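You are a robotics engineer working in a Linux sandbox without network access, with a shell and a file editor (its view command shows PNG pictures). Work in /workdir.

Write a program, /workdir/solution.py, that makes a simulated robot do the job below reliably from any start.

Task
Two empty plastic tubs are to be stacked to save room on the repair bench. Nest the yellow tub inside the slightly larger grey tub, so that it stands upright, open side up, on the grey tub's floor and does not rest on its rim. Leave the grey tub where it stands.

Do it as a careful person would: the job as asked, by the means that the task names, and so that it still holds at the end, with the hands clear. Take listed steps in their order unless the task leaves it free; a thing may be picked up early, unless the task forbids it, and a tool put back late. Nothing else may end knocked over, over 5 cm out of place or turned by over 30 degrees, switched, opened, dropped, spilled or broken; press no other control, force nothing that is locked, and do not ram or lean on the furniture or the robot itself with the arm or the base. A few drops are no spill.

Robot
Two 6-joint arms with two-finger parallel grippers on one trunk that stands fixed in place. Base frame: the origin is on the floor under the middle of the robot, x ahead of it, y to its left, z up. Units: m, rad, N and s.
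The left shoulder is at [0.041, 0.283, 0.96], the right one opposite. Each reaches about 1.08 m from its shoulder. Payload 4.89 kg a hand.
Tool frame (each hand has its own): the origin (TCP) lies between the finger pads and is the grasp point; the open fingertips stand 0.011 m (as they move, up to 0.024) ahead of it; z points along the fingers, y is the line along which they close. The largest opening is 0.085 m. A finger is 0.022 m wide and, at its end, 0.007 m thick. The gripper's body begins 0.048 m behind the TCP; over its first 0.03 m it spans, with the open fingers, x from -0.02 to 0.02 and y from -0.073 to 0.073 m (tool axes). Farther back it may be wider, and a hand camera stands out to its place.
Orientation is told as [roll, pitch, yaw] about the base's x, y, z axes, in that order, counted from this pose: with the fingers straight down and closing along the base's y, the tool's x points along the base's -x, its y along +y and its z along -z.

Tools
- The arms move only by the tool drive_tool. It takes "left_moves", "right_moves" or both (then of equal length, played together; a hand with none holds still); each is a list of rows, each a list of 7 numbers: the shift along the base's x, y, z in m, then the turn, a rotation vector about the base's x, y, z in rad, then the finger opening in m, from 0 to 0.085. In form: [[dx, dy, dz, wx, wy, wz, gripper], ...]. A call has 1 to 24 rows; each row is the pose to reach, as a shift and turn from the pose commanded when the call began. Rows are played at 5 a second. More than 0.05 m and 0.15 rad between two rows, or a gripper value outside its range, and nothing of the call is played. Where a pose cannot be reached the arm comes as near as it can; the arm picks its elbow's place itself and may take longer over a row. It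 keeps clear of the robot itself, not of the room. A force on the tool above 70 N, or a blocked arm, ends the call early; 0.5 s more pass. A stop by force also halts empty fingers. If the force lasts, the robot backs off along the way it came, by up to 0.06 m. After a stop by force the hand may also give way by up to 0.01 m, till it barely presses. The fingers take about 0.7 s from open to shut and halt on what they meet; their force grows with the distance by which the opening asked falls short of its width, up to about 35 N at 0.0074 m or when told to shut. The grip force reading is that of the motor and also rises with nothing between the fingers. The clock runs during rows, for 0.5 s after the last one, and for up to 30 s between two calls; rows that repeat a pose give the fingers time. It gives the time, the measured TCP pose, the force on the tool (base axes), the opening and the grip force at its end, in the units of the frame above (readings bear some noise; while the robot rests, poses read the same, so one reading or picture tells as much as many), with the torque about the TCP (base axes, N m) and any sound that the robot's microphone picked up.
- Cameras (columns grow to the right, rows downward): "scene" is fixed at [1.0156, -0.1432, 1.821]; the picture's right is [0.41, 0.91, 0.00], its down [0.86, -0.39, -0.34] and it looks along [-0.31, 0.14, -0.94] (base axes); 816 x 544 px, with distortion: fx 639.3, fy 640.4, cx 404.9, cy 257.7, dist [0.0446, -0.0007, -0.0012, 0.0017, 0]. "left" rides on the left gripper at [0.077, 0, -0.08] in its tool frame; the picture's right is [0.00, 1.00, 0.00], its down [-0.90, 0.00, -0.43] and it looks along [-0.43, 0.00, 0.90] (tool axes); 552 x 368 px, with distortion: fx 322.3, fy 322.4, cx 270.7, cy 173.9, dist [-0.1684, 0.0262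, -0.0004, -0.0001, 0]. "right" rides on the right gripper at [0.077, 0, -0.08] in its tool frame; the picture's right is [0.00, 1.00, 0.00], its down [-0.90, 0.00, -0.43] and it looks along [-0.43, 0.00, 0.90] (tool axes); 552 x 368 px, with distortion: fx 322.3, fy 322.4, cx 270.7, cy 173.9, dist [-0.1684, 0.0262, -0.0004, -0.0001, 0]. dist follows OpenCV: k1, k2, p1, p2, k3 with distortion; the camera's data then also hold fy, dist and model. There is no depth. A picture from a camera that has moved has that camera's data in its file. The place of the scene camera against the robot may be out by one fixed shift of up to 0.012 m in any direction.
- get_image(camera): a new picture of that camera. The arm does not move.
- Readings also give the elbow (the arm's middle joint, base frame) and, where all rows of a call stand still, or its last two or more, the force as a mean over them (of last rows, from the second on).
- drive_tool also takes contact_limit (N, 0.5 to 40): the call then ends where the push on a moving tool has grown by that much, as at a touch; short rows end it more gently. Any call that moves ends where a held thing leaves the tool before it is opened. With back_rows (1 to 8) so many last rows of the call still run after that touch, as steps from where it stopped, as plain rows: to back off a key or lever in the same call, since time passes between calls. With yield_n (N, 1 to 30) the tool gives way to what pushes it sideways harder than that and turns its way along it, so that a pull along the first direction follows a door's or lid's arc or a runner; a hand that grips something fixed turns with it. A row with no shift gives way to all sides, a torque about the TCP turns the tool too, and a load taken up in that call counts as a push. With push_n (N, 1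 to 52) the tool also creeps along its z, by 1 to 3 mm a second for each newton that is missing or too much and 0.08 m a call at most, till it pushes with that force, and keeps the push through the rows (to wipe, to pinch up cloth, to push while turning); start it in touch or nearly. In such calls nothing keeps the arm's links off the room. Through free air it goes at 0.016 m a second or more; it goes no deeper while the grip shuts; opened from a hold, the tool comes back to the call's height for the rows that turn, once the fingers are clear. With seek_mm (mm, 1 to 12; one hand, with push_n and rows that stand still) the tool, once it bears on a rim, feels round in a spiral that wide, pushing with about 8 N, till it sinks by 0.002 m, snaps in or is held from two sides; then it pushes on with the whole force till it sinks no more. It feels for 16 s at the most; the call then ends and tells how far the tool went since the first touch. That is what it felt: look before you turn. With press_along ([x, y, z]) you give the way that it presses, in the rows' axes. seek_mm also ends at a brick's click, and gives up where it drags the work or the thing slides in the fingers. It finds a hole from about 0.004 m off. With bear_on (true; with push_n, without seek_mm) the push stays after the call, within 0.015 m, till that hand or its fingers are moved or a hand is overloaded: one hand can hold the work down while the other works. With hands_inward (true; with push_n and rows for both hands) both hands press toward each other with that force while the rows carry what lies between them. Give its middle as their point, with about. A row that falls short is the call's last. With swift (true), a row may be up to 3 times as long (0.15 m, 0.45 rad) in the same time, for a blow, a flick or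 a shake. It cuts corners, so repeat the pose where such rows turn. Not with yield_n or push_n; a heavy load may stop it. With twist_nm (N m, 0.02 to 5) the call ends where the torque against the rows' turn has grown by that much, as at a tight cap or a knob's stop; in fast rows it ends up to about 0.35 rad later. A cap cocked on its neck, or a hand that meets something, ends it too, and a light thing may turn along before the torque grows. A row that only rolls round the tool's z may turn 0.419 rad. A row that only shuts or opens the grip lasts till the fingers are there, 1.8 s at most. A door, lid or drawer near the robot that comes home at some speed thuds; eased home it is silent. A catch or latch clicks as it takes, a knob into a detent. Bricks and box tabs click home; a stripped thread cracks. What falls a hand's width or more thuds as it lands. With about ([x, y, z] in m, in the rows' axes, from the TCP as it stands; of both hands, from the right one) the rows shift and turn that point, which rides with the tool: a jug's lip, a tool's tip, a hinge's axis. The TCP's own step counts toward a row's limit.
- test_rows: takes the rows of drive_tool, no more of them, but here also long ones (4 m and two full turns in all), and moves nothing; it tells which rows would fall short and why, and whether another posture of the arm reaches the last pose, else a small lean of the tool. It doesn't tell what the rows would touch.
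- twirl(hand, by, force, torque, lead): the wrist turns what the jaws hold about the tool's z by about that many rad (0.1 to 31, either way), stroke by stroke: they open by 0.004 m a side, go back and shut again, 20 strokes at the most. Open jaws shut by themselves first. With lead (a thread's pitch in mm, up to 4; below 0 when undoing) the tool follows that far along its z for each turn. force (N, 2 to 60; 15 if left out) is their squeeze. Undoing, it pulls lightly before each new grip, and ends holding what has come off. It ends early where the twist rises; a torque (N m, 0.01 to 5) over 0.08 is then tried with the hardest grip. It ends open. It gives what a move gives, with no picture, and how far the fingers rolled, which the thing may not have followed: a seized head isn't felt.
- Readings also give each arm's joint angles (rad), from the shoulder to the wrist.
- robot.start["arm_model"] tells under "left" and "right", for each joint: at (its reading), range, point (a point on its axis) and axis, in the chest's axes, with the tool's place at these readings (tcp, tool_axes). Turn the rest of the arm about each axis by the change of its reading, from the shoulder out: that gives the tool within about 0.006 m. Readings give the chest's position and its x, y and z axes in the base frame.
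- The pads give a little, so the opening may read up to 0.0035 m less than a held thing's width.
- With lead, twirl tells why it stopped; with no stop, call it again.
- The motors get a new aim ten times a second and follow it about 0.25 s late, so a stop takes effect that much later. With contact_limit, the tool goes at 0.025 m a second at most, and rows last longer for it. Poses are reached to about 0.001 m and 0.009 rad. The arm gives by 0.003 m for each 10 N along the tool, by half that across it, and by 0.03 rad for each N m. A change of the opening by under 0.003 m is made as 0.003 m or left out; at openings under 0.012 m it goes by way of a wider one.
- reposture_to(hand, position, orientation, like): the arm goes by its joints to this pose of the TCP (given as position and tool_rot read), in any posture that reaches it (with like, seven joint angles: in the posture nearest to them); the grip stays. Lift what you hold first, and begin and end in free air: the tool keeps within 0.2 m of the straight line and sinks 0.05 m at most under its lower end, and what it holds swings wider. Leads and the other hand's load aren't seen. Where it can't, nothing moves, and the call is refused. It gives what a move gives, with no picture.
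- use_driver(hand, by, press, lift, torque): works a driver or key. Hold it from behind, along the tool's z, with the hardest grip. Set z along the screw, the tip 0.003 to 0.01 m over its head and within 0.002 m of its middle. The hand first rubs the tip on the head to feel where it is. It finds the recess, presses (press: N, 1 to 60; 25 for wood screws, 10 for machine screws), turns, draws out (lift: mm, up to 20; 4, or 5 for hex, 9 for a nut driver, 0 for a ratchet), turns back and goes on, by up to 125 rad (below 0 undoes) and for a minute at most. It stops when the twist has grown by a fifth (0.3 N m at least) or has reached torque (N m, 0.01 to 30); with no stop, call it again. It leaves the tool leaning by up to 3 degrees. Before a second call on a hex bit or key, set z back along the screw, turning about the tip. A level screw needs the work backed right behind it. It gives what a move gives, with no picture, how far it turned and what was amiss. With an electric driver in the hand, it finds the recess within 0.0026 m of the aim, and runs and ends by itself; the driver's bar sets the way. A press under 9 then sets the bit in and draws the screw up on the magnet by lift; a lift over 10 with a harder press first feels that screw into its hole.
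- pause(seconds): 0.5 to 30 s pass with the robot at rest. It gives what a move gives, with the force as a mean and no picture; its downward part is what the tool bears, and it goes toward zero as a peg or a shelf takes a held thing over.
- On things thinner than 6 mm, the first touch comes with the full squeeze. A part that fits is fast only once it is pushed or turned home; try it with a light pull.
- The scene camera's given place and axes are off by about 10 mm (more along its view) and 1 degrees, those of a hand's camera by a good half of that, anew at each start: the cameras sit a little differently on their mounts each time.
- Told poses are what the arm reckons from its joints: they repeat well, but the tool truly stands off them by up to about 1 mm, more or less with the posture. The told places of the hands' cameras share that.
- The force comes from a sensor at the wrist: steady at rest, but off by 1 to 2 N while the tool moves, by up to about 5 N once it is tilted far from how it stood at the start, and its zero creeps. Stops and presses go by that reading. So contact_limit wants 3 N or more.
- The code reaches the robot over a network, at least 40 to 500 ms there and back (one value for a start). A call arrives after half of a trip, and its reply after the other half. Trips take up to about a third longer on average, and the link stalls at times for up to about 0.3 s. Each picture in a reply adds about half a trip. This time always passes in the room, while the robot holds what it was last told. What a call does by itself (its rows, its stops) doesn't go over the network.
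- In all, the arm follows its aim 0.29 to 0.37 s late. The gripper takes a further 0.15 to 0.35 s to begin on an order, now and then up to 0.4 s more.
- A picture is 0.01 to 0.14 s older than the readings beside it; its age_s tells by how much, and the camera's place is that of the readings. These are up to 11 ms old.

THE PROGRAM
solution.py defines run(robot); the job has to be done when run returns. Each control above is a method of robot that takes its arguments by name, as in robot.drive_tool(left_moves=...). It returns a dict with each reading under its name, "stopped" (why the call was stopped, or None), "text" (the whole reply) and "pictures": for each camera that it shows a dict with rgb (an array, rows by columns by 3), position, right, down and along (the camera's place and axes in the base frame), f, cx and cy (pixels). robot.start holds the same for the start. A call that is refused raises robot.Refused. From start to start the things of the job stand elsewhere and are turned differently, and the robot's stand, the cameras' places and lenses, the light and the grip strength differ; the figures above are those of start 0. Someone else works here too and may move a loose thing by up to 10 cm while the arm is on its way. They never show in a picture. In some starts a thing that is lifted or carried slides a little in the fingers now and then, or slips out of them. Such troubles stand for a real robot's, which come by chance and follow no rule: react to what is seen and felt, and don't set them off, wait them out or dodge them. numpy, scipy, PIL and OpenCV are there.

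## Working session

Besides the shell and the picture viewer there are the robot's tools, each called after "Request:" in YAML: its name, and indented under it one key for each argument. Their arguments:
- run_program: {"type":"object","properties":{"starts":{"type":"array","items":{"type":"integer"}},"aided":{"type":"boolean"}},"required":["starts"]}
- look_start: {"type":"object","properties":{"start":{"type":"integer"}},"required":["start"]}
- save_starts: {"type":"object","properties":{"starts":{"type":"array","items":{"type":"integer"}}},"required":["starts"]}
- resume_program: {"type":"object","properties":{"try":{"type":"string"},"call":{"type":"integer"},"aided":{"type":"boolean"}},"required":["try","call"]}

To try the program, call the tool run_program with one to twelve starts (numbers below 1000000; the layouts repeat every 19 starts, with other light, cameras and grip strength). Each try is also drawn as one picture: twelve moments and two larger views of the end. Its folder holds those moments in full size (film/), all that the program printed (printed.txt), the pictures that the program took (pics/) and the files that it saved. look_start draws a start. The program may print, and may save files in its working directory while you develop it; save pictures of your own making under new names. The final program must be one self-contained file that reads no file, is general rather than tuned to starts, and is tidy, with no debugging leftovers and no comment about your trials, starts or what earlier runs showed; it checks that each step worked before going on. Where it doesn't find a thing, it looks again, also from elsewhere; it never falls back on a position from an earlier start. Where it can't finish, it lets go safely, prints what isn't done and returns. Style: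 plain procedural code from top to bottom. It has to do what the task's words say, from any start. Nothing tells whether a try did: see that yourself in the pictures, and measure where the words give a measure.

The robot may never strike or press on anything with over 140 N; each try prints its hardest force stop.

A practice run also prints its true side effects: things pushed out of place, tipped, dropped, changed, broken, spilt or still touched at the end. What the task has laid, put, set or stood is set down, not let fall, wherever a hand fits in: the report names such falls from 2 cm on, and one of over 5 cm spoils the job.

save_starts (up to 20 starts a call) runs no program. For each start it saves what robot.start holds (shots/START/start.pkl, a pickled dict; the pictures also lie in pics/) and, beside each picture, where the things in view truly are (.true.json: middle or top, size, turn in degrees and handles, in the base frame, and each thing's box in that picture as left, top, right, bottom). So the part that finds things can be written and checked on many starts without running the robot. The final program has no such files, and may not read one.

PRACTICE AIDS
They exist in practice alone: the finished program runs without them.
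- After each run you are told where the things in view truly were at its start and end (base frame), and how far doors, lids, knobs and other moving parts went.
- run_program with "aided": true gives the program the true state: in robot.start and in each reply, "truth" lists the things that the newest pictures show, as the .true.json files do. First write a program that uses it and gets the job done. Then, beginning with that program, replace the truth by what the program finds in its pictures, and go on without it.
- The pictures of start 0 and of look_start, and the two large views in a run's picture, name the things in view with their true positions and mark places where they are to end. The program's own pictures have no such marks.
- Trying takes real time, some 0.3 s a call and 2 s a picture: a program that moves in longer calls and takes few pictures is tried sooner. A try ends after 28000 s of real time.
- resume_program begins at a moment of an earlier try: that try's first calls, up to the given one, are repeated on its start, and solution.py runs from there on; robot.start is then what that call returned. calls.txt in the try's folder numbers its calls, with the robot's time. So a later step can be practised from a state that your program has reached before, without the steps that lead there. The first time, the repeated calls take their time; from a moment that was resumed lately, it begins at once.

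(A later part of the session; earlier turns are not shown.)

View /tmp/s.png

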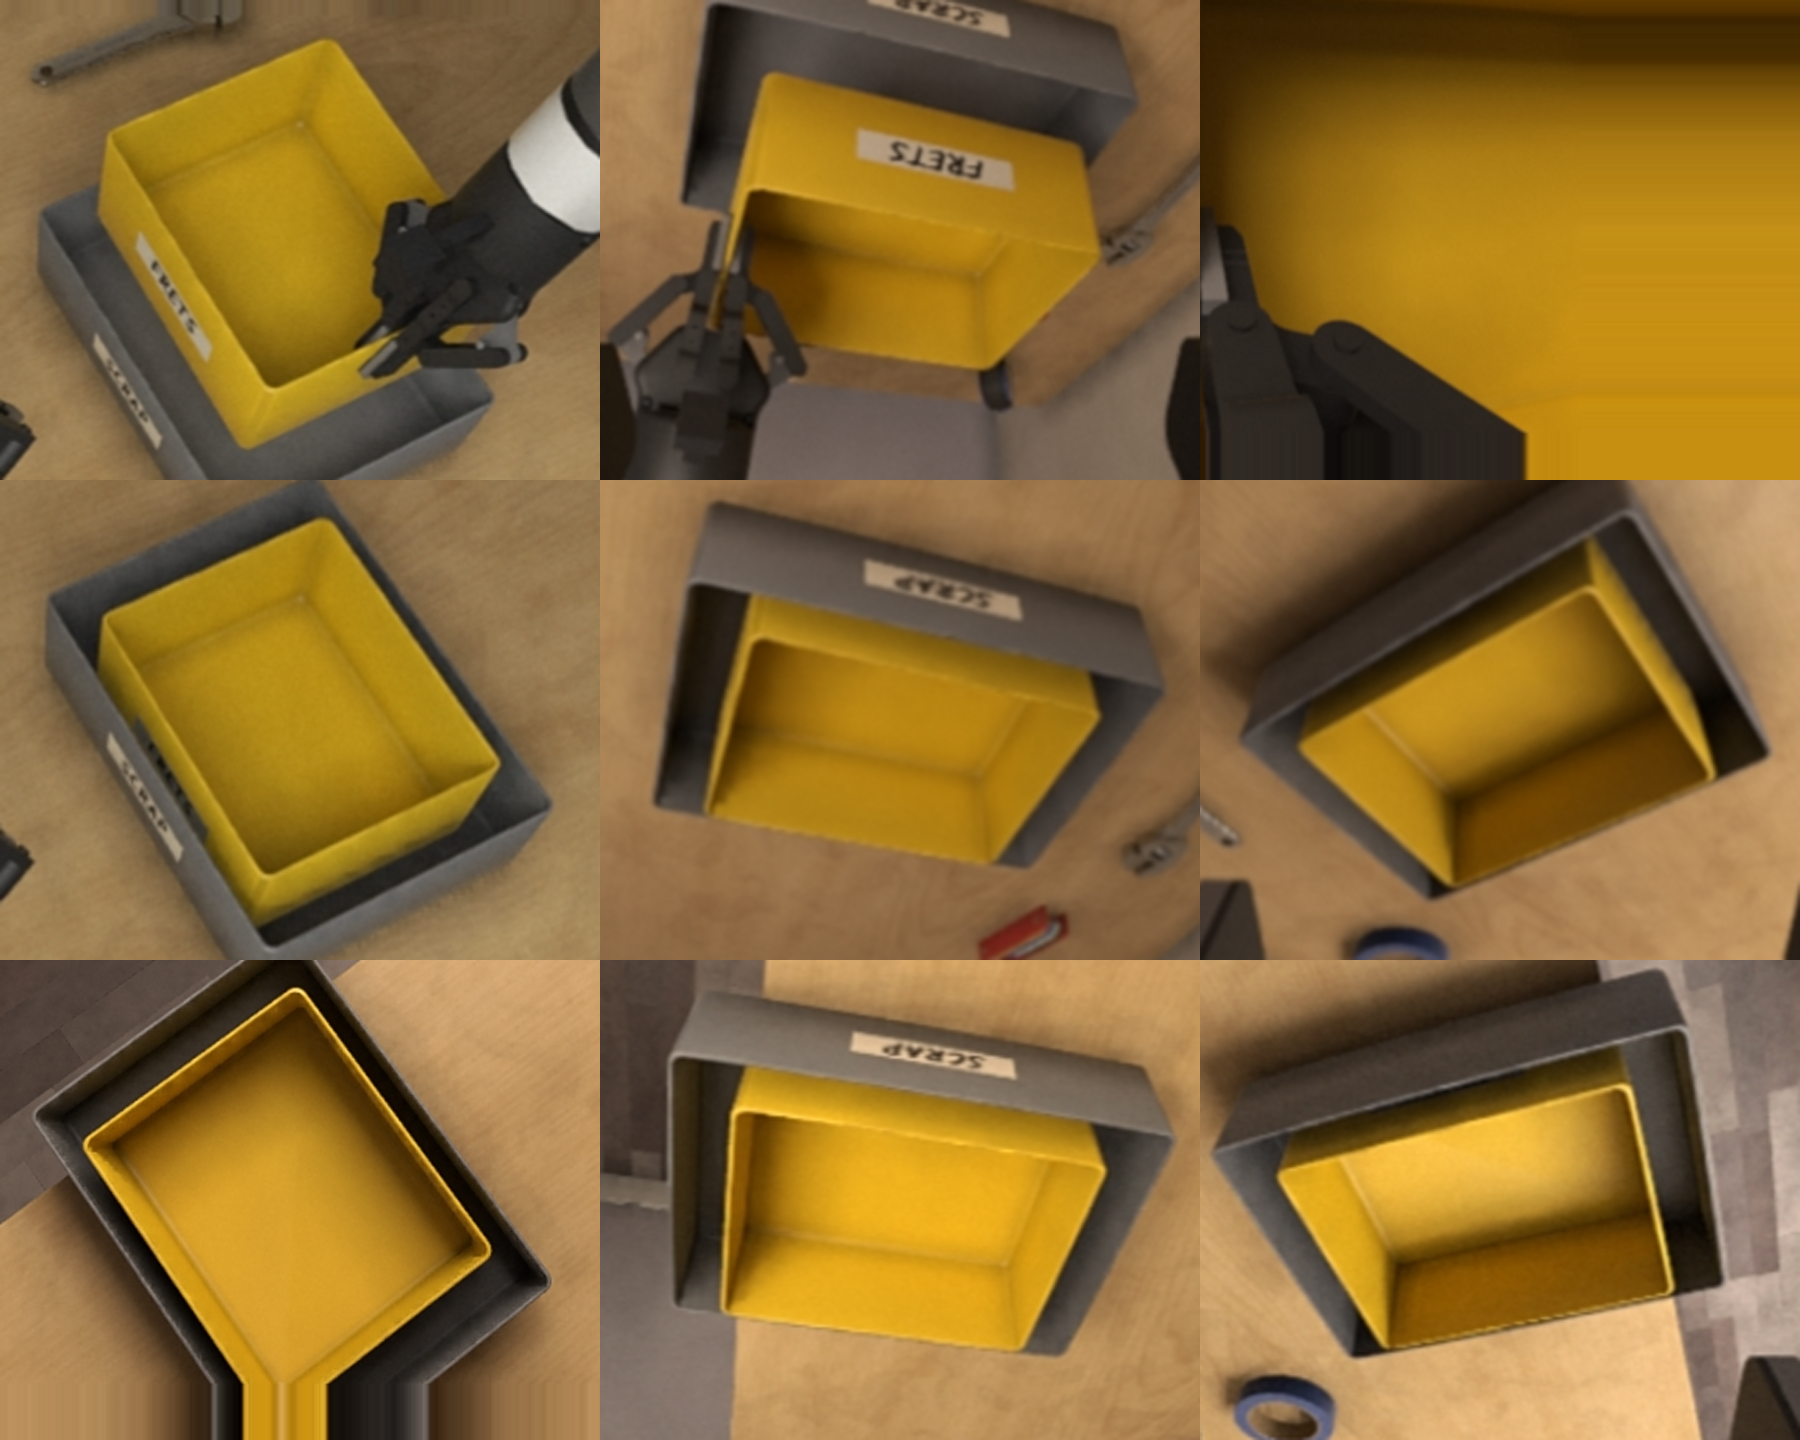

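```bash
cd /workdir/dev; cat main.py
```

```text
"""Nest the yellow tub inside the grey tub.

One hand pinches a wall of the yellow tub and carries it, while the other hand's camera and
the scene camera watch. Where no single arm reaches both tubs, the yellow tub is first set
down on a bare spot of the bench that the other arm reaches.

A pose is [x, y, z, roll, pitch, yaw] in the base frame, and a frame is its 4 x 4 matrix. A
tub's origin is its middle, with x along its length. A hand's frame is as the readings count
it: z points from the fingers to the wrist. A grip is the hand's frame in the tub's frame.
"""
import itertools

import cv2
import numpy as np
from scipy.optimize import least_squares
from scipy.spatial import ConvexHull
from scipy.spatial.transform import Rotation

# The bench and the tubs (m).
BENCH = 0.88
SIZE = {"yellow": np.array([0.22, 0.18, 0.09]), "grey": np.array([0.30, 0.22, 0.08])}
WALL = 0.003
CARRY_HEIGHT = BENCH + SIZE["grey"][2] + 0.025 + SIZE["yellow"][2] / 2

# The arms: foot of the left one, and link lengths (m).
SIDE = {"left": 1, "right": -1}
ARM_FOOT = np.array([0.06, 0.42, 0.96])
ARM_LENGTH, ARM_OFFSET, WRIST_LINK, HAND_LENGTH = 0.817, 0.134, 0.1, 0.242
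WRIST_TURN = 2.85
CAMERA_LEAN = 0.445

# The grip on a wall (m).
GRIP_DEPTH = 0.013
WIDE, AJAR, SHUT = 0.085, 0.028, 0.0
HOVER = 0.06

# How far a camera or a tub may be from its assumed pose (m and rad); 0 holds it fixed.
MOUNT_SLACK = {"scene": [0.008] * 3 + [0.012] * 3,
               "left": [0.004] * 3 + [0.007] * 3,
               "right": [0.004] * 3 + [0.007] * 3}
STANDING = [0.1, 0.1, 0.001, 0, 0, 1]
HELD = [0.01, 0.01, 0.01, 0.05, 0.05, 0.03]
LOOSE = [0.1, 0.1, 0.1, 0.5, 0.5, 1]

# Maps of the bench as seen from above.
CELL = 0.005
GRID = np.stack(np.meshgrid(np.arange(0.4, 1.3, CELL), np.arange(-0.8, 0.9, CELL), indexing="ij"), -1)


# ---------------------------------------------------------------- geometry

def matrix(pose):
    frame = np.eye(4)
    frame[:3, :3] = Rotation.from_euler("xyz", pose[3:]).as_matrix()
    frame[:3, 3] = pose[:3]
    return frame


def pose_of(frame):
    return np.r_[frame[:3, 3], Rotation.from_matrix(frame[:3, :3]).as_euler("xyz")]


def placed(frame, points):
    return points @ frame[:3, :3].T + frame[:3, 3]


def shifted(frame, shift):
    frame = frame.copy()
    frame[:3, 3] += shift
    return frame


def apart(first, second):
    """Distance and angle between two frames."""
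    cosine = (np.trace(first[:3, :3].T @ second[:3, :3]) - 1) / 2
    return np.linalg.norm(first[:3, 3] - second[:3, 3]), np.arccos(np.clip(cosine, -1, 1))


def tilt(frame):
    return np.arccos(np.clip(frame[2, 2], -1, 1))


def lattice(*axes):
    return np.array(list(itertools.product(*axes)), float)


def standing(tub, x, y, yaw):
    return matrix([x, y, BENCH + SIZE[tub][2] / 2, 0, 0, yaw])


def corners(tub):
    """The tub's corner points, two for each rounded corner."""
    signs = lattice([-1, 1], [-1, 1], [-1, 1])
    return np.vstack([signs * (SIZE[tub] / 2 - cut) for cut in ([0.005, 0, 0], [0, 0.005, 0])])


def beyond(tub, frame, points):
    """How far points lie outside the tub's walls; negative inside."""
    local = (points - frame[:3, 3]) @ frame[:3, :2]
    return (np.abs(local) - SIZE[tub][:2] / 2).max(axis=-1)


def is_nested(yellow, grey):
    return (tilt(yellow) < 0.1 and abs(yellow[2, 3] - BENCH - WALL - SIZE["yellow"][2] / 2) < 0.012
            and beyond("grey", grey, placed(yellow, corners("yellow"))).max() < 0.006)


# ---------------------------------------------------------------- seeing

def rays(view, pixels):
    """Pixels as undistorted directions (right, down) for each unit along the camera's axis."""
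    if not len(pixels):
        return np.zeros((0, 2))
    return cv2.undistortPointsIter(np.float64(pixels).reshape(-1, 1, 2), view["lens"], view["dist"],
                                   None, None, (cv2.TERM_CRITERIA_COUNT, 30, 0)).reshape(-1, 2)


def make_view(camera, picture):
    """Sort a picture's pixels into yellow, grey and wood, and trace the borders between them."""
    red, green, blue = cv2.split(cv2.GaussianBlur(np.float32(picture["rgb"]), (0, 0), 0.8))
    light = red + green + blue + 15
    warmth, redness = (green - blue) / light, (red - green) / light
    yellow = (warmth - 0.7 * redness > 0.105) & (redness > 0.03)
    grey = warmth < 0.078
    wood = ~yellow & ~grey & (redness > 0.03) & (light > 100)
    slopes = np.gradient(np.log(cv2.GaussianBlur(light, (0, 0), 1.0)))
    view = {"camera": camera, "eye": np.array(picture["position"]),
            "axes": np.array([picture["right"], picture["down"], picture["along"]]),
            "lens": np.array([[picture["f"], 0, picture["cx"]],
                              [0, picture.get("fy", picture["f"]), picture["cy"]], [0, 0, 1]]),
            "dist": np.array(picture.get("dist", np.zeros(5)), float),
            "marks": np.hypot(*slopes) > 0.12, "border": {}, "area": {}}
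    speck = np.ones((3, 3), np.uint8)
    for name, mask in (("yellow", yellow), ("grey", grey), ("wood", wood)):
        view[name] = cv2.morphologyEx(np.uint8(mask), cv2.MORPH_OPEN, speck)
        view["area"][name] = rays(view, 6 * np.argwhere(view[name][::6, ::6])[:, ::-1])
    for tub, beside in (("yellow", 1 - view["yellow"]), ("grey", view["wood"])):
        lines = cv2.findContours(view[tub], cv2.RETR_LIST, cv2.CHAIN_APPROX_NONE)[0]
        pixels = np.vstack([line[::3, 0] for line in lines if len(line) > 60] + [np.zeros((0, 2), int)])
        view["border"][tub] = rays(view, pixels[cv2.dilate(beside, speck)[pixels[:, 1], pixels[:, 0]] > 0])
    return view


def sample(view, name, points):
    """A mask's values where the points show in the picture; NaN for those out of view."""
    local = (points.reshape(-1, 3) - view["eye"]) @ view["axes"].T
    pixels = cv2.projectPoints(local, np.zeros(3), np.zeros(3), view["lens"], view["dist"])[0][:, 0, ::-1]
    seen = (local[:, 2] > 0.02) & np.all((pixels >= 0) & (pixels < np.array(view[name].shape) - 1), axis=1)
    values = np.full(len(local), np.nan)
    values[seen] = view[name][tuple(np.rint(pixels[seen]).astype(int).T)]
    return values.reshape(points.shape[:-1])


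def grid_at(height):
    return np.dstack([GRID, np.full(GRID.shape[:2], height)])


def top_map(views, name, height):
    """The cells at this height that show this colour in any of the views."""
    return np.float32(np.any([sample(view, name, grid_at(height)) > 0 for view in views], axis=0))


def guesses(views, tub, count):
    """Rough frames at which a standing tub matches the colours best."""
    rim = BENCH + SIZE[tub][2]
    wood = top_map(views, "wood", rim)
    body = top_map(views, tub, rim) * (1 - wood)
    inner, outer = (body - wood, wood) if tub == "grey" else (body, -body)
    steps = np.arange(-48, 49) * CELL
    offsets = lattice(steps, steps, [0]).reshape(len(steps), len(steps), 3)
    yaws = np.arange(24) * np.pi / 24
    scores = []
    for yaw in yaws:
        distance = beyond(tub, standing(tub, 0, 0, yaw), offsets)
        inside, ring = np.float32(distance < 0), np.float32((distance > 0.01) & (distance < 0.04))
        scores.append(cv2.filter2D(inner, -1, inside / inside.sum(), borderType=cv2.BORDER_CONSTANT)
                      + cv2.filter2D(outer, -1, ring / ring.sum(), borderType=cv2.BORDER_CONSTANT))
    best, turn = np.max(scores, axis=0), np.argmax(scores, axis=0)
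    found = []
    for _ in range(count):
        cell = np.unravel_index(best.argmax(), best.shape)
        found.append(standing(tub, *GRID[cell], yaws[turn[cell]]))
        best[np.linalg.norm(GRID - GRID[cell], axis=-1) < 0.15] = -np.inf
    return found


def outside(view, error, points, directions):
    """How far (m) the directions pass outside the outline of the points; negative inside."""
    axes = view["axes"] @ Rotation.from_rotvec(error[3:]).as_matrix()
    local = (points - view["eye"] - error[:3]) @ axes.T
    sides = ConvexHull(local[:, :2] / np.maximum(local[:, 2:], 0.02), qhull_options="QJ").equations
    return (directions @ sides[:, :2].T + sides[:, 2]).max(axis=1) * np.linalg.norm(local.mean(axis=0))


def misses(view, error, tub, frame, directions, with_rim):
    """Distances from the tub's outline. A wall at a grazing angle mirrors the bench, so that
    the colour border may run along the rim instead."""
    shape = corners(tub)
    whole = outside(view, error, placed(frame, shape), directions)
    if not with_rim:
        return whole
    rim = outside(view, error, placed(frame, shape[shape[:, 2] > 0]), directions)
    return np.where(np.abs(rim) < np.abs(whole), rim, whole)


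def fit(views, frames, slack, widths=(0.015, 0.005, 0.002)):
    """Fit the tubs' outlines to the colour borders, along with each camera's mounting error."""
    tubs = list(frames)
    start = np.concatenate([pose_of(frames[tub]) for tub in tubs] + [np.zeros(6 * len(views))])
    scale = np.concatenate([slack[tub] for tub in tubs] + [MOUNT_SLACK[view["camera"]] for view in views])
    pairs = list(itertools.product(range(len(views)), tubs))

    def unpack(steps):
        values = (start + steps * scale).reshape(-1, 6)
        return {tub: matrix(pose) for tub, pose in zip(tubs, values)}, values[len(tubs):]

    def distances(steps, borders, width):
        fitted, errors = unpack(steps)
        return [misses(views[i], errors[i], tub, fitted[tub], border, width < 0.01) / width
                for (i, tub), border in zip(pairs, borders)]

    def residuals(steps, borders, width):
        miss = np.concatenate(distances(steps, borders, width))
        return np.r_[0.7 * miss / np.hypot(1, miss), steps]

    steps = np.zeros(len(start))
    borders = [views[i]["border"][tub] for i, tub in pairs]
    for width in widths:
        near = [border[np.abs(miss) < 4] for border, miss in zip(borders, distances(steps, borders, width))]
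        steps = least_squares(residuals, steps, args=(near, width), max_nfev=12, ftol=1e-3).x
    return unpack(steps)


def judge(views, errors, tub, frame):
    """Length of the outline that the pictures bear out, and the share of pixels against it."""
    length, wrong, right = 0.0, 0, 1
    points = placed(frame, corners(tub))
    for view, error in zip(views, errors):
        hits = np.abs(misses(view, error, tub, frame, view["border"][tub], True)) < 0.003
        length += hits.sum() * 3 * np.linalg.norm(frame[:3, 3] - view["eye"]) / view["lens"][0, 0]
        wrong += np.sum(outside(view, error, points, view["area"]["wood"]) < -0.006)
        right += np.sum(outside(view, error, points, view["area"]["yellow"]) < 0)
        if tub == "yellow":
            distance = outside(view, error, points, view["area"]["yellow"])
            wrong += np.sum((distance > 0.006) & (distance < 0.15))
        else:
            right += np.sum(outside(view, error, points, view["area"]["grey"]) < 0)
    return length, wrong / (wrong + right)


def plainness(views, frame):
    """1 for an empty tub's plain floor; less for a box with controls or print on its top."""
    patch = placed(frame, lattice(np.linspace(-0.1, 0.1, 41), np.linspace(-0.07, 0.07, 29), [SIZE["grey"][2] / 2]))
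    marks = [sample(view, "marks", patch) for view in views]
    shares = [np.nanmean(values) for values in marks if np.isnan(values).mean() < 0.4]
    return 1 / (1 + min(shares + [0.1]) / 0.03)


def best_fit(views, tub, frames, slack, plain=False):
    """Fit each guess and give the best one that the pictures bear out, or None."""
    best, best_score = None, 0
    for frame in frames:
        fitted, errors = fit(views, {tub: frame}, {tub: slack})
        length, against = judge(views, errors, tub, fitted[tub])
        score = length * (1 - 4 * against) * (plainness(views, fitted[tub]) if plain else 1)
        if length > 0.5 and against < 0.08 and score > best_score:
            best, best_score = fitted[tub], score
    return best


def find_grey(views, last):
    if last is None:
        return best_fit(views, "grey", guesses(views, "grey", 3), STANDING, plain=True)
    near = [frame for frame in guesses(views, "grey", 3) if apart(frame, last)[0] < 0.2]
    return best_fit(views, "grey", [last] + near, STANDING)


def find_yellow(views, last):
    guess = guesses(views, "yellow", 1)[0]
    upright = [guess, guess @ matrix([0, 0, 0, 0, 0, np.pi / 2])]
    found = best_fit(views, "yellow", ([] if last is None else [last]) + upright, LOOSE)
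    if found is None or tilt(found) > 0.1:
        leaning = [guess @ matrix([0, 0, 0.04, roll, pitch, yaw])
                   for roll, pitch in ((0, 0), (0.4, 0), (-0.4, 0), (0, 0.4), (0, -0.4))
                   for yaw in np.arange(4) * np.pi / 4]
        found = best_fit(views, "yellow", ([] if found is None else [found]) + leaning, LOOSE)
    return found


def locate(views, yellow, grey, held=False):
    """The frames of both tubs, given their last known ones; None for a tub that is not found."""
    grey = find_grey(views, grey)
    yellow = best_fit(views, "yellow", [yellow], HELD) if held else find_yellow(views, yellow)
    if yellow is None or grey is None:
        return yellow, grey
    slack = HELD if held else LOOSE
    on_bench = standing("yellow", *yellow[:2, 3], pose_of(yellow)[5])
    distance, angle = apart(yellow, on_bench)
    if not held and distance < 0.015 and angle < 0.08 and beyond("grey", grey, yellow[:3, 3]) > 0:
        yellow, slack = on_bench, STANDING
    grey = standing("grey", *grey[:2, 3], pose_of(grey)[5])
    fitted, _ = fit(views, {"yellow": yellow, "grey": grey}, {"yellow": slack, "grey": STANDING})
    return fitted["yellow"], fitted["grey"]


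def clutter_map(views, yellow, grey):
    """The cells that are neither bare bench nor taken by one of the two tubs."""
    points = grid_at(BENCH)
    free = (top_map(views, "wood", BENCH) > 0) | (beyond("yellow", yellow, points) < 0.03)
    return ~(free | (beyond("grey", grey, points) < 0.03))


def look(robot):
    return [make_view(camera, robot.get_image(camera=camera)["pictures"][camera]) for camera in MOUNT_SLACK]


# ---------------------------------------------------------------- planning

def other(hand):
    return "left" if hand == "right" else "right"


def arm_foot(hand):
    return ARM_FOOT * [1, SIDE[hand], 1]


def hand_pose(hand, frame):
    """The frame as a pose whose yaw is counted on from the arm's bearing, as the wrist turns."""
    pose = pose_of(frame)
    out = frame[:3, 3] - arm_foot(hand)
    bearing = np.arctan2(out[1], out[0]) + 0.2 * SIDE[hand]
    pose[5] = bearing + (pose[5] - bearing + np.pi) % (2 * np.pi) - np.pi
    return pose


def spare_reach(hand, frame):
    """How much farther (m) the arm could stretch at this frame; negative if it is out of reach."""
    up = frame[:3, 2]
    wrist = frame[:3, 3] + HAND_LENGTH * up - arm_foot(hand)
    radius = np.hypot(wrist[0], wrist[1])
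    if radius < 0.3 or up[2] < 0.65:
        return -1.0
    bearing = np.arctan2(wrist[1], wrist[0]) + SIDE[hand] * np.arcsin(ARM_OFFSET / radius)
    ahead = np.array([np.cos(bearing), np.sin(bearing), 0])
    link = ahead * up[2] - [0, 0, ahead @ up]
    link /= np.linalg.norm(link)
    if frame[:3, 0] @ link < np.cos(WRIST_TURN):
        return -1.0
    forearm_end = wrist - WRIST_LINK * link
    return ARM_LENGTH - np.hypot(forearm_end @ ahead, forearm_end[2])


def watch_frame(hand, point, keep_off=None):
    """A frame on the hand's own side from which its camera looks down at the point."""
    back = np.array([0.5, 0.75 * SIDE[hand]]) - point[:2]
    back /= np.linalg.norm(back)
    for distance in np.arange(0.25, 0.7, 0.04):
        pitch = CAMERA_LEAN - np.arctan2(distance + 0.1, 1.32 - point[2])
        frame = matrix([*(point[:2] + distance * back), 1.28, 0, pitch, np.arctan2(-back[1], -back[0])])
        roomy = keep_off is None or np.linalg.norm(frame[:2, 3] - keep_off[:2, 3]) > 0.28
        if roomy and spare_reach(hand, frame) > 0.02:
            break
    return frame


def wall_grips():
    """Grips on each wall, with their costs. Leaning along the wall lengthens the reach."""
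    grips = []
    for wall, way, lean, along in itertools.product(range(4), (1, -1), (0, 0.25, -0.25, 0.44, 0.6), (0, 0.045, -0.045)):
        place = [(SIZE["yellow"][wall % 2] - WALL) / 2, along, SIZE["yellow"][2] / 2 - GRIP_DEPTH]
        grip = matrix([0, 0, 0, 0, 0, wall * np.pi / 2]) @ matrix([*place, 0, lean, way * np.pi / 2])
        grips.append((2 * lean ** 2 + (lean < 0) * 0.2 + (lean > 0.5) * 4 + (along != 0) * 6, grip))
    return grips


FINGERS = lattice([-0.012, 0, 0.012], [-0.024, -0.019, -0.014, 0.014, 0.019, 0.024], np.linspace(-0.026, 0.04, 7))
FOOTPRINT = lattice(np.linspace(-0.5, 0.5, 9), np.linspace(-0.5, 0.5, 7), [0]) * (SIZE["yellow"] + 0.03)


def lifted(tub):
    """The yellow tub's frame, raised straight up till it clears the grey tub's rim."""
    lowest = placed(tub, corners("yellow"))[:, 2].min()
    return shifted(tub, [0, 0, max(CARRY_HEIGHT - SIZE["yellow"][2] / 2 - lowest, 0)])


def can_hold(hand, grip, tub, grey, spare):
    """Whether the hand reaches this grip, set down and lifted, with its fingers off the grey tub."""
    if spare_reach(hand, tub @ grip) < spare or spare_reach(hand, lifted(tub) @ grip) < spare:
        return False
    fingers = placed(tub @ grip, FINGERS)
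    low = fingers[fingers[:, 2] < BENCH + SIZE["grey"][2] + 0.004]
    return not np.any(np.abs(beyond("grey", grey, low) + WALL / 2) < 0.006)


def cluttered(clutter, points):
    cells = np.clip(np.rint((points[:, :2] - GRID[0, 0]) / CELL).astype(int), 0, np.array(clutter.shape) - 1)
    return clutter[cells[:, 0], cells[:, 1]].mean()


def nest_frames(grey):
    nest = standing("yellow", *grey[:2, 3], pose_of(grey)[5])
    return [nest @ matrix([0, 0, WALL, 0, 0, yaw]) for yaw in (0, np.pi)]


def staging_frames(grey, clutter):
    """Bare spots on the bench from which one arm can nest the tub with ease."""
    easy = [(hand, grip) for hand in SIDE for cost, grip in wall_grips() if cost < 0.2
            and any(can_hold(hand, grip, nest, grey, 0.04) for nest in nest_frames(grey))]
    found = []
    for x, y, yaw in lattice(np.arange(0.66, 0.92, 0.03), np.arange(-0.3, 0.31, 0.03), np.arange(4) * np.pi / 4):
        spot = standing("yellow", x, y, yaw)
        footprint = placed(spot, FOOTPRINT)
        if (beyond("grey", grey, footprint).min() > 0.025 and cluttered(clutter, footprint) < 0.02
                and any(can_hold(hand, grip, spot, grey, 0.04) for hand, grip in easy)):
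            found += [spot, standing("yellow", x, y, yaw + np.pi)]
    return found


def best_goal(hand, grip, yellow, goals, grey, clutter, spare):
    """The cost and the frame of the goal with the shortest, least turning and clearest carry."""
    start = hand_pose(hand, yellow @ grip)
    options = []
    for goal in goals:
        if can_hold(hand, grip, goal, grey, spare):
            end = hand_pose(hand, goal @ grip)
            options.append((0.3 * abs(end[5] - start[5]) + apart(yellow, goal)[0], end, goal))
    best = (np.inf, None)
    for cost, end, goal in sorted(options, key=lambda option: option[0])[:6]:
        swept = [placed(matrix(pose) @ np.linalg.inv(grip), FOOTPRINT) for pose in np.linspace(start, end, 10)]
        cost += 10 * cluttered(clutter, np.vstack(swept))
        if cost < best[0]:
            best = (cost, goal)
    return best


def choose_grip(yellow, grey, clutter, failed):
    """The best hand and grip that take the tub to the nest, else to a staging spot; or None."""
    best_cost, best = np.inf, None
    for extra, spare, staged in ((0, 0.025, False), (3, 0.025, True), (8, 0.005, True)):
        if best_cost < extra:
            break
        goals = staging_frames(grey, clutter) if staged else nest_frames(grey)
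        for hand, (cost, grip) in itertools.product(SIDE, sorted(wall_grips(), key=lambda item: item[0])):
            frame = yellow @ grip
            cost += extra + 2 * cluttered(clutter, placed(frame, FINGERS * [2, 2, 0]))
            cost += 5 * sum(apart(frame, tried)[0] < 0.03 for tried in failed)
            if cost < best_cost and can_hold(hand, grip, yellow, grey, spare):
                cost += best_goal(hand, grip, yellow, goals, grey, clutter, 0.025)[0]
                if cost < best_cost:
                    best_cost, best = cost, (hand, grip)
    return best


# ---------------------------------------------------------------- moving

def measured(state, hand):
    return matrix(np.r_[state["reply"][hand + "_position"], state["reply"][hand + "_tool_rot"]])


def holds(state, hand):
    return state["opening"][hand] == SHUT and 0.001 < state["reply"][hand + "_opening"] < 0.012


def move(robot, state, targets, speed=0.2, **options):
    """Move the hands straight to their target frames. True if they all arrived unstopped."""
    paths = {hand: (hand_pose(hand, state["aim"][hand]), hand_pose(hand, frame)) for hand, frame in targets.items()}
    count = 1 + int(max(max(np.linalg.norm((end - start)[:3]) / (speed / 5), np.abs(end - start)[3:].sum() / 0.12)
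                        for start, end in paths.values()))
    for first in range(0, count, 24):
        moves = {}
        for hand, (start, end) in paths.items():
            frames = [matrix(pose) for pose in np.linspace(start, end, count + 1)[first + 1:first + 25]]
            aim = state["aim"][hand]
            moves[hand + "_moves"] = [np.r_[frame[:3, 3] - aim[:3, 3],
                                            Rotation.from_matrix(frame[:3, :3] @ aim[:3, :3].T).as_rotvec(),
                                            state["opening"][hand]].tolist() for frame in frames]
            state["aim"][hand] = frames[-1]
        state["reply"] = robot.drive_tool(**moves, **options)
        gaps = [apart(state["aim"][hand], measured(state, hand)) for hand in targets]
        if state["reply"]["stopped"] or any(distance > 0.006 or angle > 0.06 for distance, angle in gaps):
            state["aim"].update({hand: measured(state, hand) for hand in targets})
            return False
    return True


def set_fingers(robot, state, hand, opening):
    state["opening"][hand] = opening
    move(robot, state, {hand: state["aim"][hand]})


def withdraw(robot, state, hand):
    """Let go of the wall and draw the fingers up out of the tub."""
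    set_fingers(robot, state, hand, AJAR)
    frame = state["aim"][hand]
    move(robot, state, {hand: shifted(frame, [0, 0, max(BENCH + 0.16 - frame[2, 3], 0.05)])}, speed=0.1)


def lower(robot, state, hand, depth):
    """Lower the held tub till it meets something, by this depth at most. True at a touch."""
    arrived = move(robot, state, {hand: shifted(state["aim"][hand], [0, 0, -depth])}, speed=0.05, contact_limit=4)
    return not arrived and bool(state["reply"]["stopped"]) and holds(state, hand)


# ---------------------------------------------------------------- the job

def survey(robot, state):
    """Look at both tubs with the hands clear, from further places if need be. True if both are found."""
    state["opening"] = {hand: WIDE for hand in SIDE}
    for x, y in ((0.8, 0.2), (0.9, 0.05), (0.8, 0.45), (1.05, 0.25)):
        known = [state[tub] for tub in ("yellow", "grey")]
        points = [np.array([x, side * y, BENCH]) if frame is None else frame[:3, 3] for frame, side in zip(known, (1, -1))]
        points.sort(key=lambda point: -point[1])
        move(robot, state, {hand: watch_frame(hand, point) for hand, point in zip(SIDE, points)})
        views = look(robot)
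        state["yellow"], state["grey"] = locate(views, *known)
        if state["yellow"] is not None and state["grey"] is not None:
            state["clutter"] = clutter_map(views, state["yellow"], state["grey"])
            return True
    return False


def pick_up(robot, state, hand, grip):
    """Pinch the yellow tub's wall and lift it. Gives what went wrong, or None."""
    planned = state["yellow"]
    hover = planned @ shifted(grip, [0, 0, HOVER])
    state["opening"][hand] = AJAR
    high = shifted(hover, [0, 0, max(BENCH + 0.16 - hover[2, 3], 0)])
    if not move(robot, state, {hand: high, other(hand): watch_frame(other(hand), planned[:3, 3], hover)}):
        state["failed"].append(planned @ grip)
        return "the hand did not get over the wall"
    yellow, grey = locate(look(robot), planned, state["grey"])
    if yellow is None or grey is None:
        return "a tub was lost from sight"
    state["yellow"], state["grey"] = yellow, grey
    distance, angle = apart(yellow, planned)
    if distance > 0.02 or angle > 0.15 or not can_hold(hand, grip, yellow, grey, 0.002):
        return "a tub is no longer where it was"
    if not (move(robot, state, {hand: yellow @ shifted(grip, [0, 0, 0.05])})
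            and move(robot, state, {hand: yellow @ grip}, speed=0.05, contact_limit=5)):
        state["failed"].append(yellow @ grip)
        return "the fingers met something on the way down"
    set_fingers(robot, state, hand, SHUT)
    if not holds(state, hand):
        state["failed"].append(yellow @ grip)
        return "the fingers missed the wall"
    move(robot, state, {hand: lifted(yellow) @ grip}, speed=0.1)
    return None if holds(state, hand) else "the tub slipped out as it was lifted"


def carry(robot, state, hand, grip):
    """Bring the held tub over its goal, line it up by sight and set it down. Gives what went wrong, or None."""
    for _ in range(10):
        if not holds(state, hand):
            return "the tub slipped out of the fingers"
        yellow, grey = locate(look(robot), measured(state, hand) @ np.linalg.inv(grip), state["grey"], held=True)
        seen = yellow is not None and grey is not None
        if seen:
            grip = np.linalg.inv(yellow) @ measured(state, hand)
            state["grey"] = grey
        grey, clutter = state["grey"], state["clutter"]
        yellow = state["yellow"] = measured(state, hand) @ np.linalg.inv(grip)
        goal = best_goal(hand, grip, yellow, nest_frames(grey), grey, clutter, 0.008)[1]
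        if goal is None:
            goal = best_goal(hand, grip, yellow, staging_frames(grey, clutter), grey, clutter, 0.015)[1]
        if goal is None:
            break
        over = lifted(goal)
        distance, angle = apart(yellow, over)
        targets = {hand: over @ grip}
        if distance > 0.03 or not seen:
            targets[other(hand)] = watch_frame(other(hand), goal[:3, 3] + [0, 0, 0.06], targets[hand])
        if not move(robot, state, targets, speed=0.12) or not seen or distance > 0.008 or angle > 0.05:
            continue
        expected = (goal @ grip)[2, 3]
        if lower(robot, state, hand, over[2, 3] - goal[2, 3] + 0.02) and state["aim"][hand][2, 3] < expected + 0.025:
            state["yellow"] = goal
            return None
        if holds(state, hand):
            move(robot, state, {hand: over @ grip}, speed=0.1)
    if holds(state, hand):
        lower(robot, state, hand, state["aim"][hand][2, 3] - BENCH - 0.05)
    return "the tub could not be lined up with a place to set it down"


def nest_tub(robot, state):
    """Work till the tub is seen to be nested. Gives what is left undone, or None."""
    views = [make_view(camera, picture) for camera, picture in robot.start["pictures"].items()]
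    state["yellow"], state["grey"] = locate(views, None, None)
    for tries_left in range(10, -1, -1):
        if not survey(robot, state):
            return "the %s tub was not found" % ("yellow" if state["yellow"] is None else "grey")
        if is_nested(state["yellow"], state["grey"]):
            return None
        if not tries_left:
            break
        choice = choose_grip(state["yellow"], state["grey"], state["clutter"], state["failed"])
        if choice is None:
            return "no wall of the yellow tub can be reached"
        trouble = pick_up(robot, state, *choice) or carry(robot, state, *choice)
        if trouble:
            print("Looking again: %s." % trouble)
        withdraw(robot, state, choice[0])
    return "the yellow tub is not inside the grey tub after several tries"


def run(robot):
    state = {"reply": robot.start, "failed": [], "opening": {hand: WIDE for hand in SIDE}}
    state["aim"] = {hand: measured(state, hand) for hand in SIDE}
    undone = nest_tub(robot, state)
    print("Not done: %s." % undone if undone else "Done: the yellow tub stands on the grey tub's floor.")
```

```bash
cd /workdir/dev; cat wrap.py; echo ------; cat common.py; echo ------; cat t3.py; echo ------; cat show.py; echo -----; cat crop.py; ls /workdir/runs /workdir/shots
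```

```text
# ======== practice wrapper ========
import pickle, time
_run, _locate, _choose, _move, _judge = run, locate, choose_grip, move, judge
_L = {"T": {}, "pics": {}, "log": [], "t": 0, "j": []}
class _R:
    def __init__(s, r): s.r = r; s.start = r.start; s.Refused = r.Refused; s.note(r.start)
    def note(s, o):
        for t in o.get("truth", []): _L["T"][t["name"]] = t
        _L["pics"].update(o.get("pictures", {})); _L["t"] = o.get("t", _L["t"])
    def __getattr__(s, n):
        def f(**k):
            o = getattr(s.r, n)(**k); s.note(o); return o
        return f
def _err(F, t):
    if F is None: return "None"
    p = pose_of(F); s = "%s tilt %.1f yaw %.1f" % (np.round(p[:3], 3), np.degrees(tilt(F)), np.degrees(p[5]))
    if t:
        c = t.get("centre") or [*t["top"][:2], 0.92]
        s += " ERR %s yaw %.1f truetilt %s" % (np.round((p[:3] - c) * 1000).astype(int), (np.degrees(p[5]) - t["yaw"] + 90) % 180 - 90, t.get("tilt"))
    return s
def judge(views, errors, tub, frame):
    o = _judge(views, errors, tub, frame); _L["j"].append("%s%.1f/%.2f" % (tub[0], *o)); return o
def locate(views, y, g, held=False):
    t0 = time.process_time(); _L["j"] = []
    o = _locate(views, y, g, held)
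    print("[%.0f] LOC%d%s Y %s | G %s | %.1fs %s" % (_L["t"], len(_L["log"]), " held" if held else "", _err(o[0], _L["T"].get("frets tub")), _err(o[1], _L["T"].get("scrap tape tub")), time.process_time() - t0, " ".join(_L["j"][:9])))
    _L["log"].append(dict(pics=dict(_L["pics"]), T=dict(_L["T"]), y=y, g=g, held=held, out=o))
    return o
def choose_grip(y, g, c, f):
    t0 = time.process_time(); o = _choose(y, g, c, f)
    print("   PLAN", o and (o[0], np.round(pose_of(o[1]), 3)), "%.1fs" % (time.process_time() - t0)); return o
def move(robot, state, targets, speed=0.2, **k):
    ok = _move(robot, state, targets, speed, **k); r = state["reply"]
    if not ok:
        print("   MOVE!", {h: (np.round(pose_of(t), 3).tolist(), r[h + "_position"], r[h + "_opening"], r[h + "_force"]) for h, t in targets.items()}, (r["stopped"] or "")[:110], [(k, v) for k, v in r.items() if "reach" in k or "sound" in k or "short" in k])
    return ok
def run(robot):
    try: _run(_R(robot))
    finally: pickle.dump(_L["log"], open("log.pkl", "wb"))
------
import pickle,json,numpy as np
def load(i):
    s=pickle.load(open(f'/workdir/shots/{i}/start.pkl','rb'))
    T={}
    for c in ['scene','left','right']:
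        for t in json.load(open(f'/workdir/shots/{i}/pics/000_{c}.true.json'))['things']: T[t['name']]=t
    y=T['frets tub']; g=T['scrap tape tub']
    gc=g.get('centre',g.get('top'))
    return s,(y['centre'][0],y['centre'][1],np.radians(y['yaw'])),(gc[0],gc[1],np.radians(g['yaw']))
------
from common import *
from main import *
import time
for i in range(19):
    s,y,g=load(i); t=time.time()
    views=[make_view(c,s['pictures'][c]) for c in ['scene','left','right']]
    Y,G=locate(views,None,None)
    def err(F,t):
        if F is None: return None
        p=pose_of(F); return np.round([(p[0]-t[0])*1000,(p[1]-t[1])*1000,np.degrees((p[5]-t[2]+np.pi/2)%np.pi-np.pi/2)],1)
    t1=time.time()-t; t=time.time()
    C=clutter_map(views,Y,G); ch=choose_grip(Y,G,C,[])
    direct=best_goal(*ch,Y,nest_frames(G),G,C,0.008)
    print(i,'Y',err(Y,y),'G',err(G,g),'%.1fs'%t1,ch[0],np.round(pose_of(ch[1]),2),'%.2f'%direct[0],'%.1fs'%(time.time()-t))
------
import sys,pickle
from main import *
import main
def truthF(t):
    c=t.get('centre') or [*t['top'][:2],0.92]
    return matrix([*c,0,0,np.radians(t['yaw'])])
def px(v,s): return cv2.projectPoints(np.c_[s,np.ones(len(s))],np.zeros(3),np.zeros(3),v['lens'],v['dist'])[0].reshape(-1,2)
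def draw(v,rgb,F,e):
    im=rgb[...,::-1].copy()
    for tub,col in (("yellow",(255,0,0)),("grey",(0,0,255))):
        s=v['border'][tub]
        if not len(s): continue
        d=misses(v,e,tub,F[tub],s,True) if F.get(tub) is not None else np.ones(len(s))
        for p,m in zip(px(v,s),d): cv2.circle(im,tuple(np.rint(p).astype(int)),1,(0,255,0) if abs(m)<0.003 else col,-1)
        if F.get(tub) is None: continue
        axes=v["axes"]@Rotation.from_rotvec(e[3:]).as_matrix()
        for P in (corners(tub),corners(tub)[corners(tub)[:,2]>0]):
            L=(placed(F[tub],P)-v['eye']-e[:3])@axes.T; L=L[:,:2]/np.maximum(L[:,2:],0.02)
            h=L[ConvexHull(L).vertices]
            for a,b in zip(h,np.roll(h,1,0)):
                for p in px(v,np.linspace(a,b,60)):
                    if 0<=p[0]<im.shape[1]-1 and 0<=p[1]<im.shape[0]-1: im[int(p[1]+.5),int(p[0]+.5)]=255
    return im
if __name__=='__main__':
    rows=[]
    for a in sys.argv[1:]:
        r,k=a.split(':'); L=pickle.load(open(f'/workdir/runs/{r}/log.pkl','rb'))[int(k)]
        views=[make_view(c,L['pics'][c]) for c in MOUNT_SLACK]
        last=[]; f0=main.fit
        def ff(*a,**k):
            o=f0(*a,**k); last[:]=[o]; return o
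        main.fit=ff; Y,G=main.locate(views,L['y'],L['g'],L['held']); main.fit=f0
        E=last[0][1]; print(a,np.round(E*1000))
        d=[draw(v,L['pics'][v['camera']]['rgb'],{'yellow':Y,'grey':G},e) for v,e in zip(views,E)]
        rows.append(np.hstack([cv2.resize(d[0],(552,368),interpolation=cv2.INTER_AREA),d[1],d[2]]))
    cv2.imwrite('/tmp/s.png',np.vstack(rows))
-----
import sys,pickle
from show import *
rows=[]
for a in sys.argv[1:]:
    r,k=a.split(':'); L=pickle.load(open(f'/workdir/runs/{r}/log.pkl','rb'))[int(k)]
    t=[]
    for c in MOUNT_SLACK:
        p=L['pics'][c]; v=make_view(c,p); C=truthF(L['T']['frets tub'])[:3,3]
        l=(C-v['eye'])@v['axes'].T; u=px(v,(l[:2]/l[2])[None])[0]; w=int(min(0.21/l[2]*p['f'],200))
        im=cv2.getRectSubPix(p['rgb'][...,::-1].copy(),(2*w,int(1.6*w)),(float(u[0]),float(u[1])))
        t.append(cv2.resize(im,(600,480),interpolation=cv2.INTER_CUBIC))
    rows.append(np.hstack(t))
cv2.imwrite('/tmp/s.png',np.vstack(rows))
/workdir/runs:
002_start8
003_start0
003_start10
003_start13
003_start18
003_start2
003_start5
004_start0
004_start10
004_start11
004_start13
004_start18
004_start2
004_start5

/workdir/shots:
0
1
10
11
12
13
14
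15
16
17
18
2
3
4
5
6
7
8
9
```

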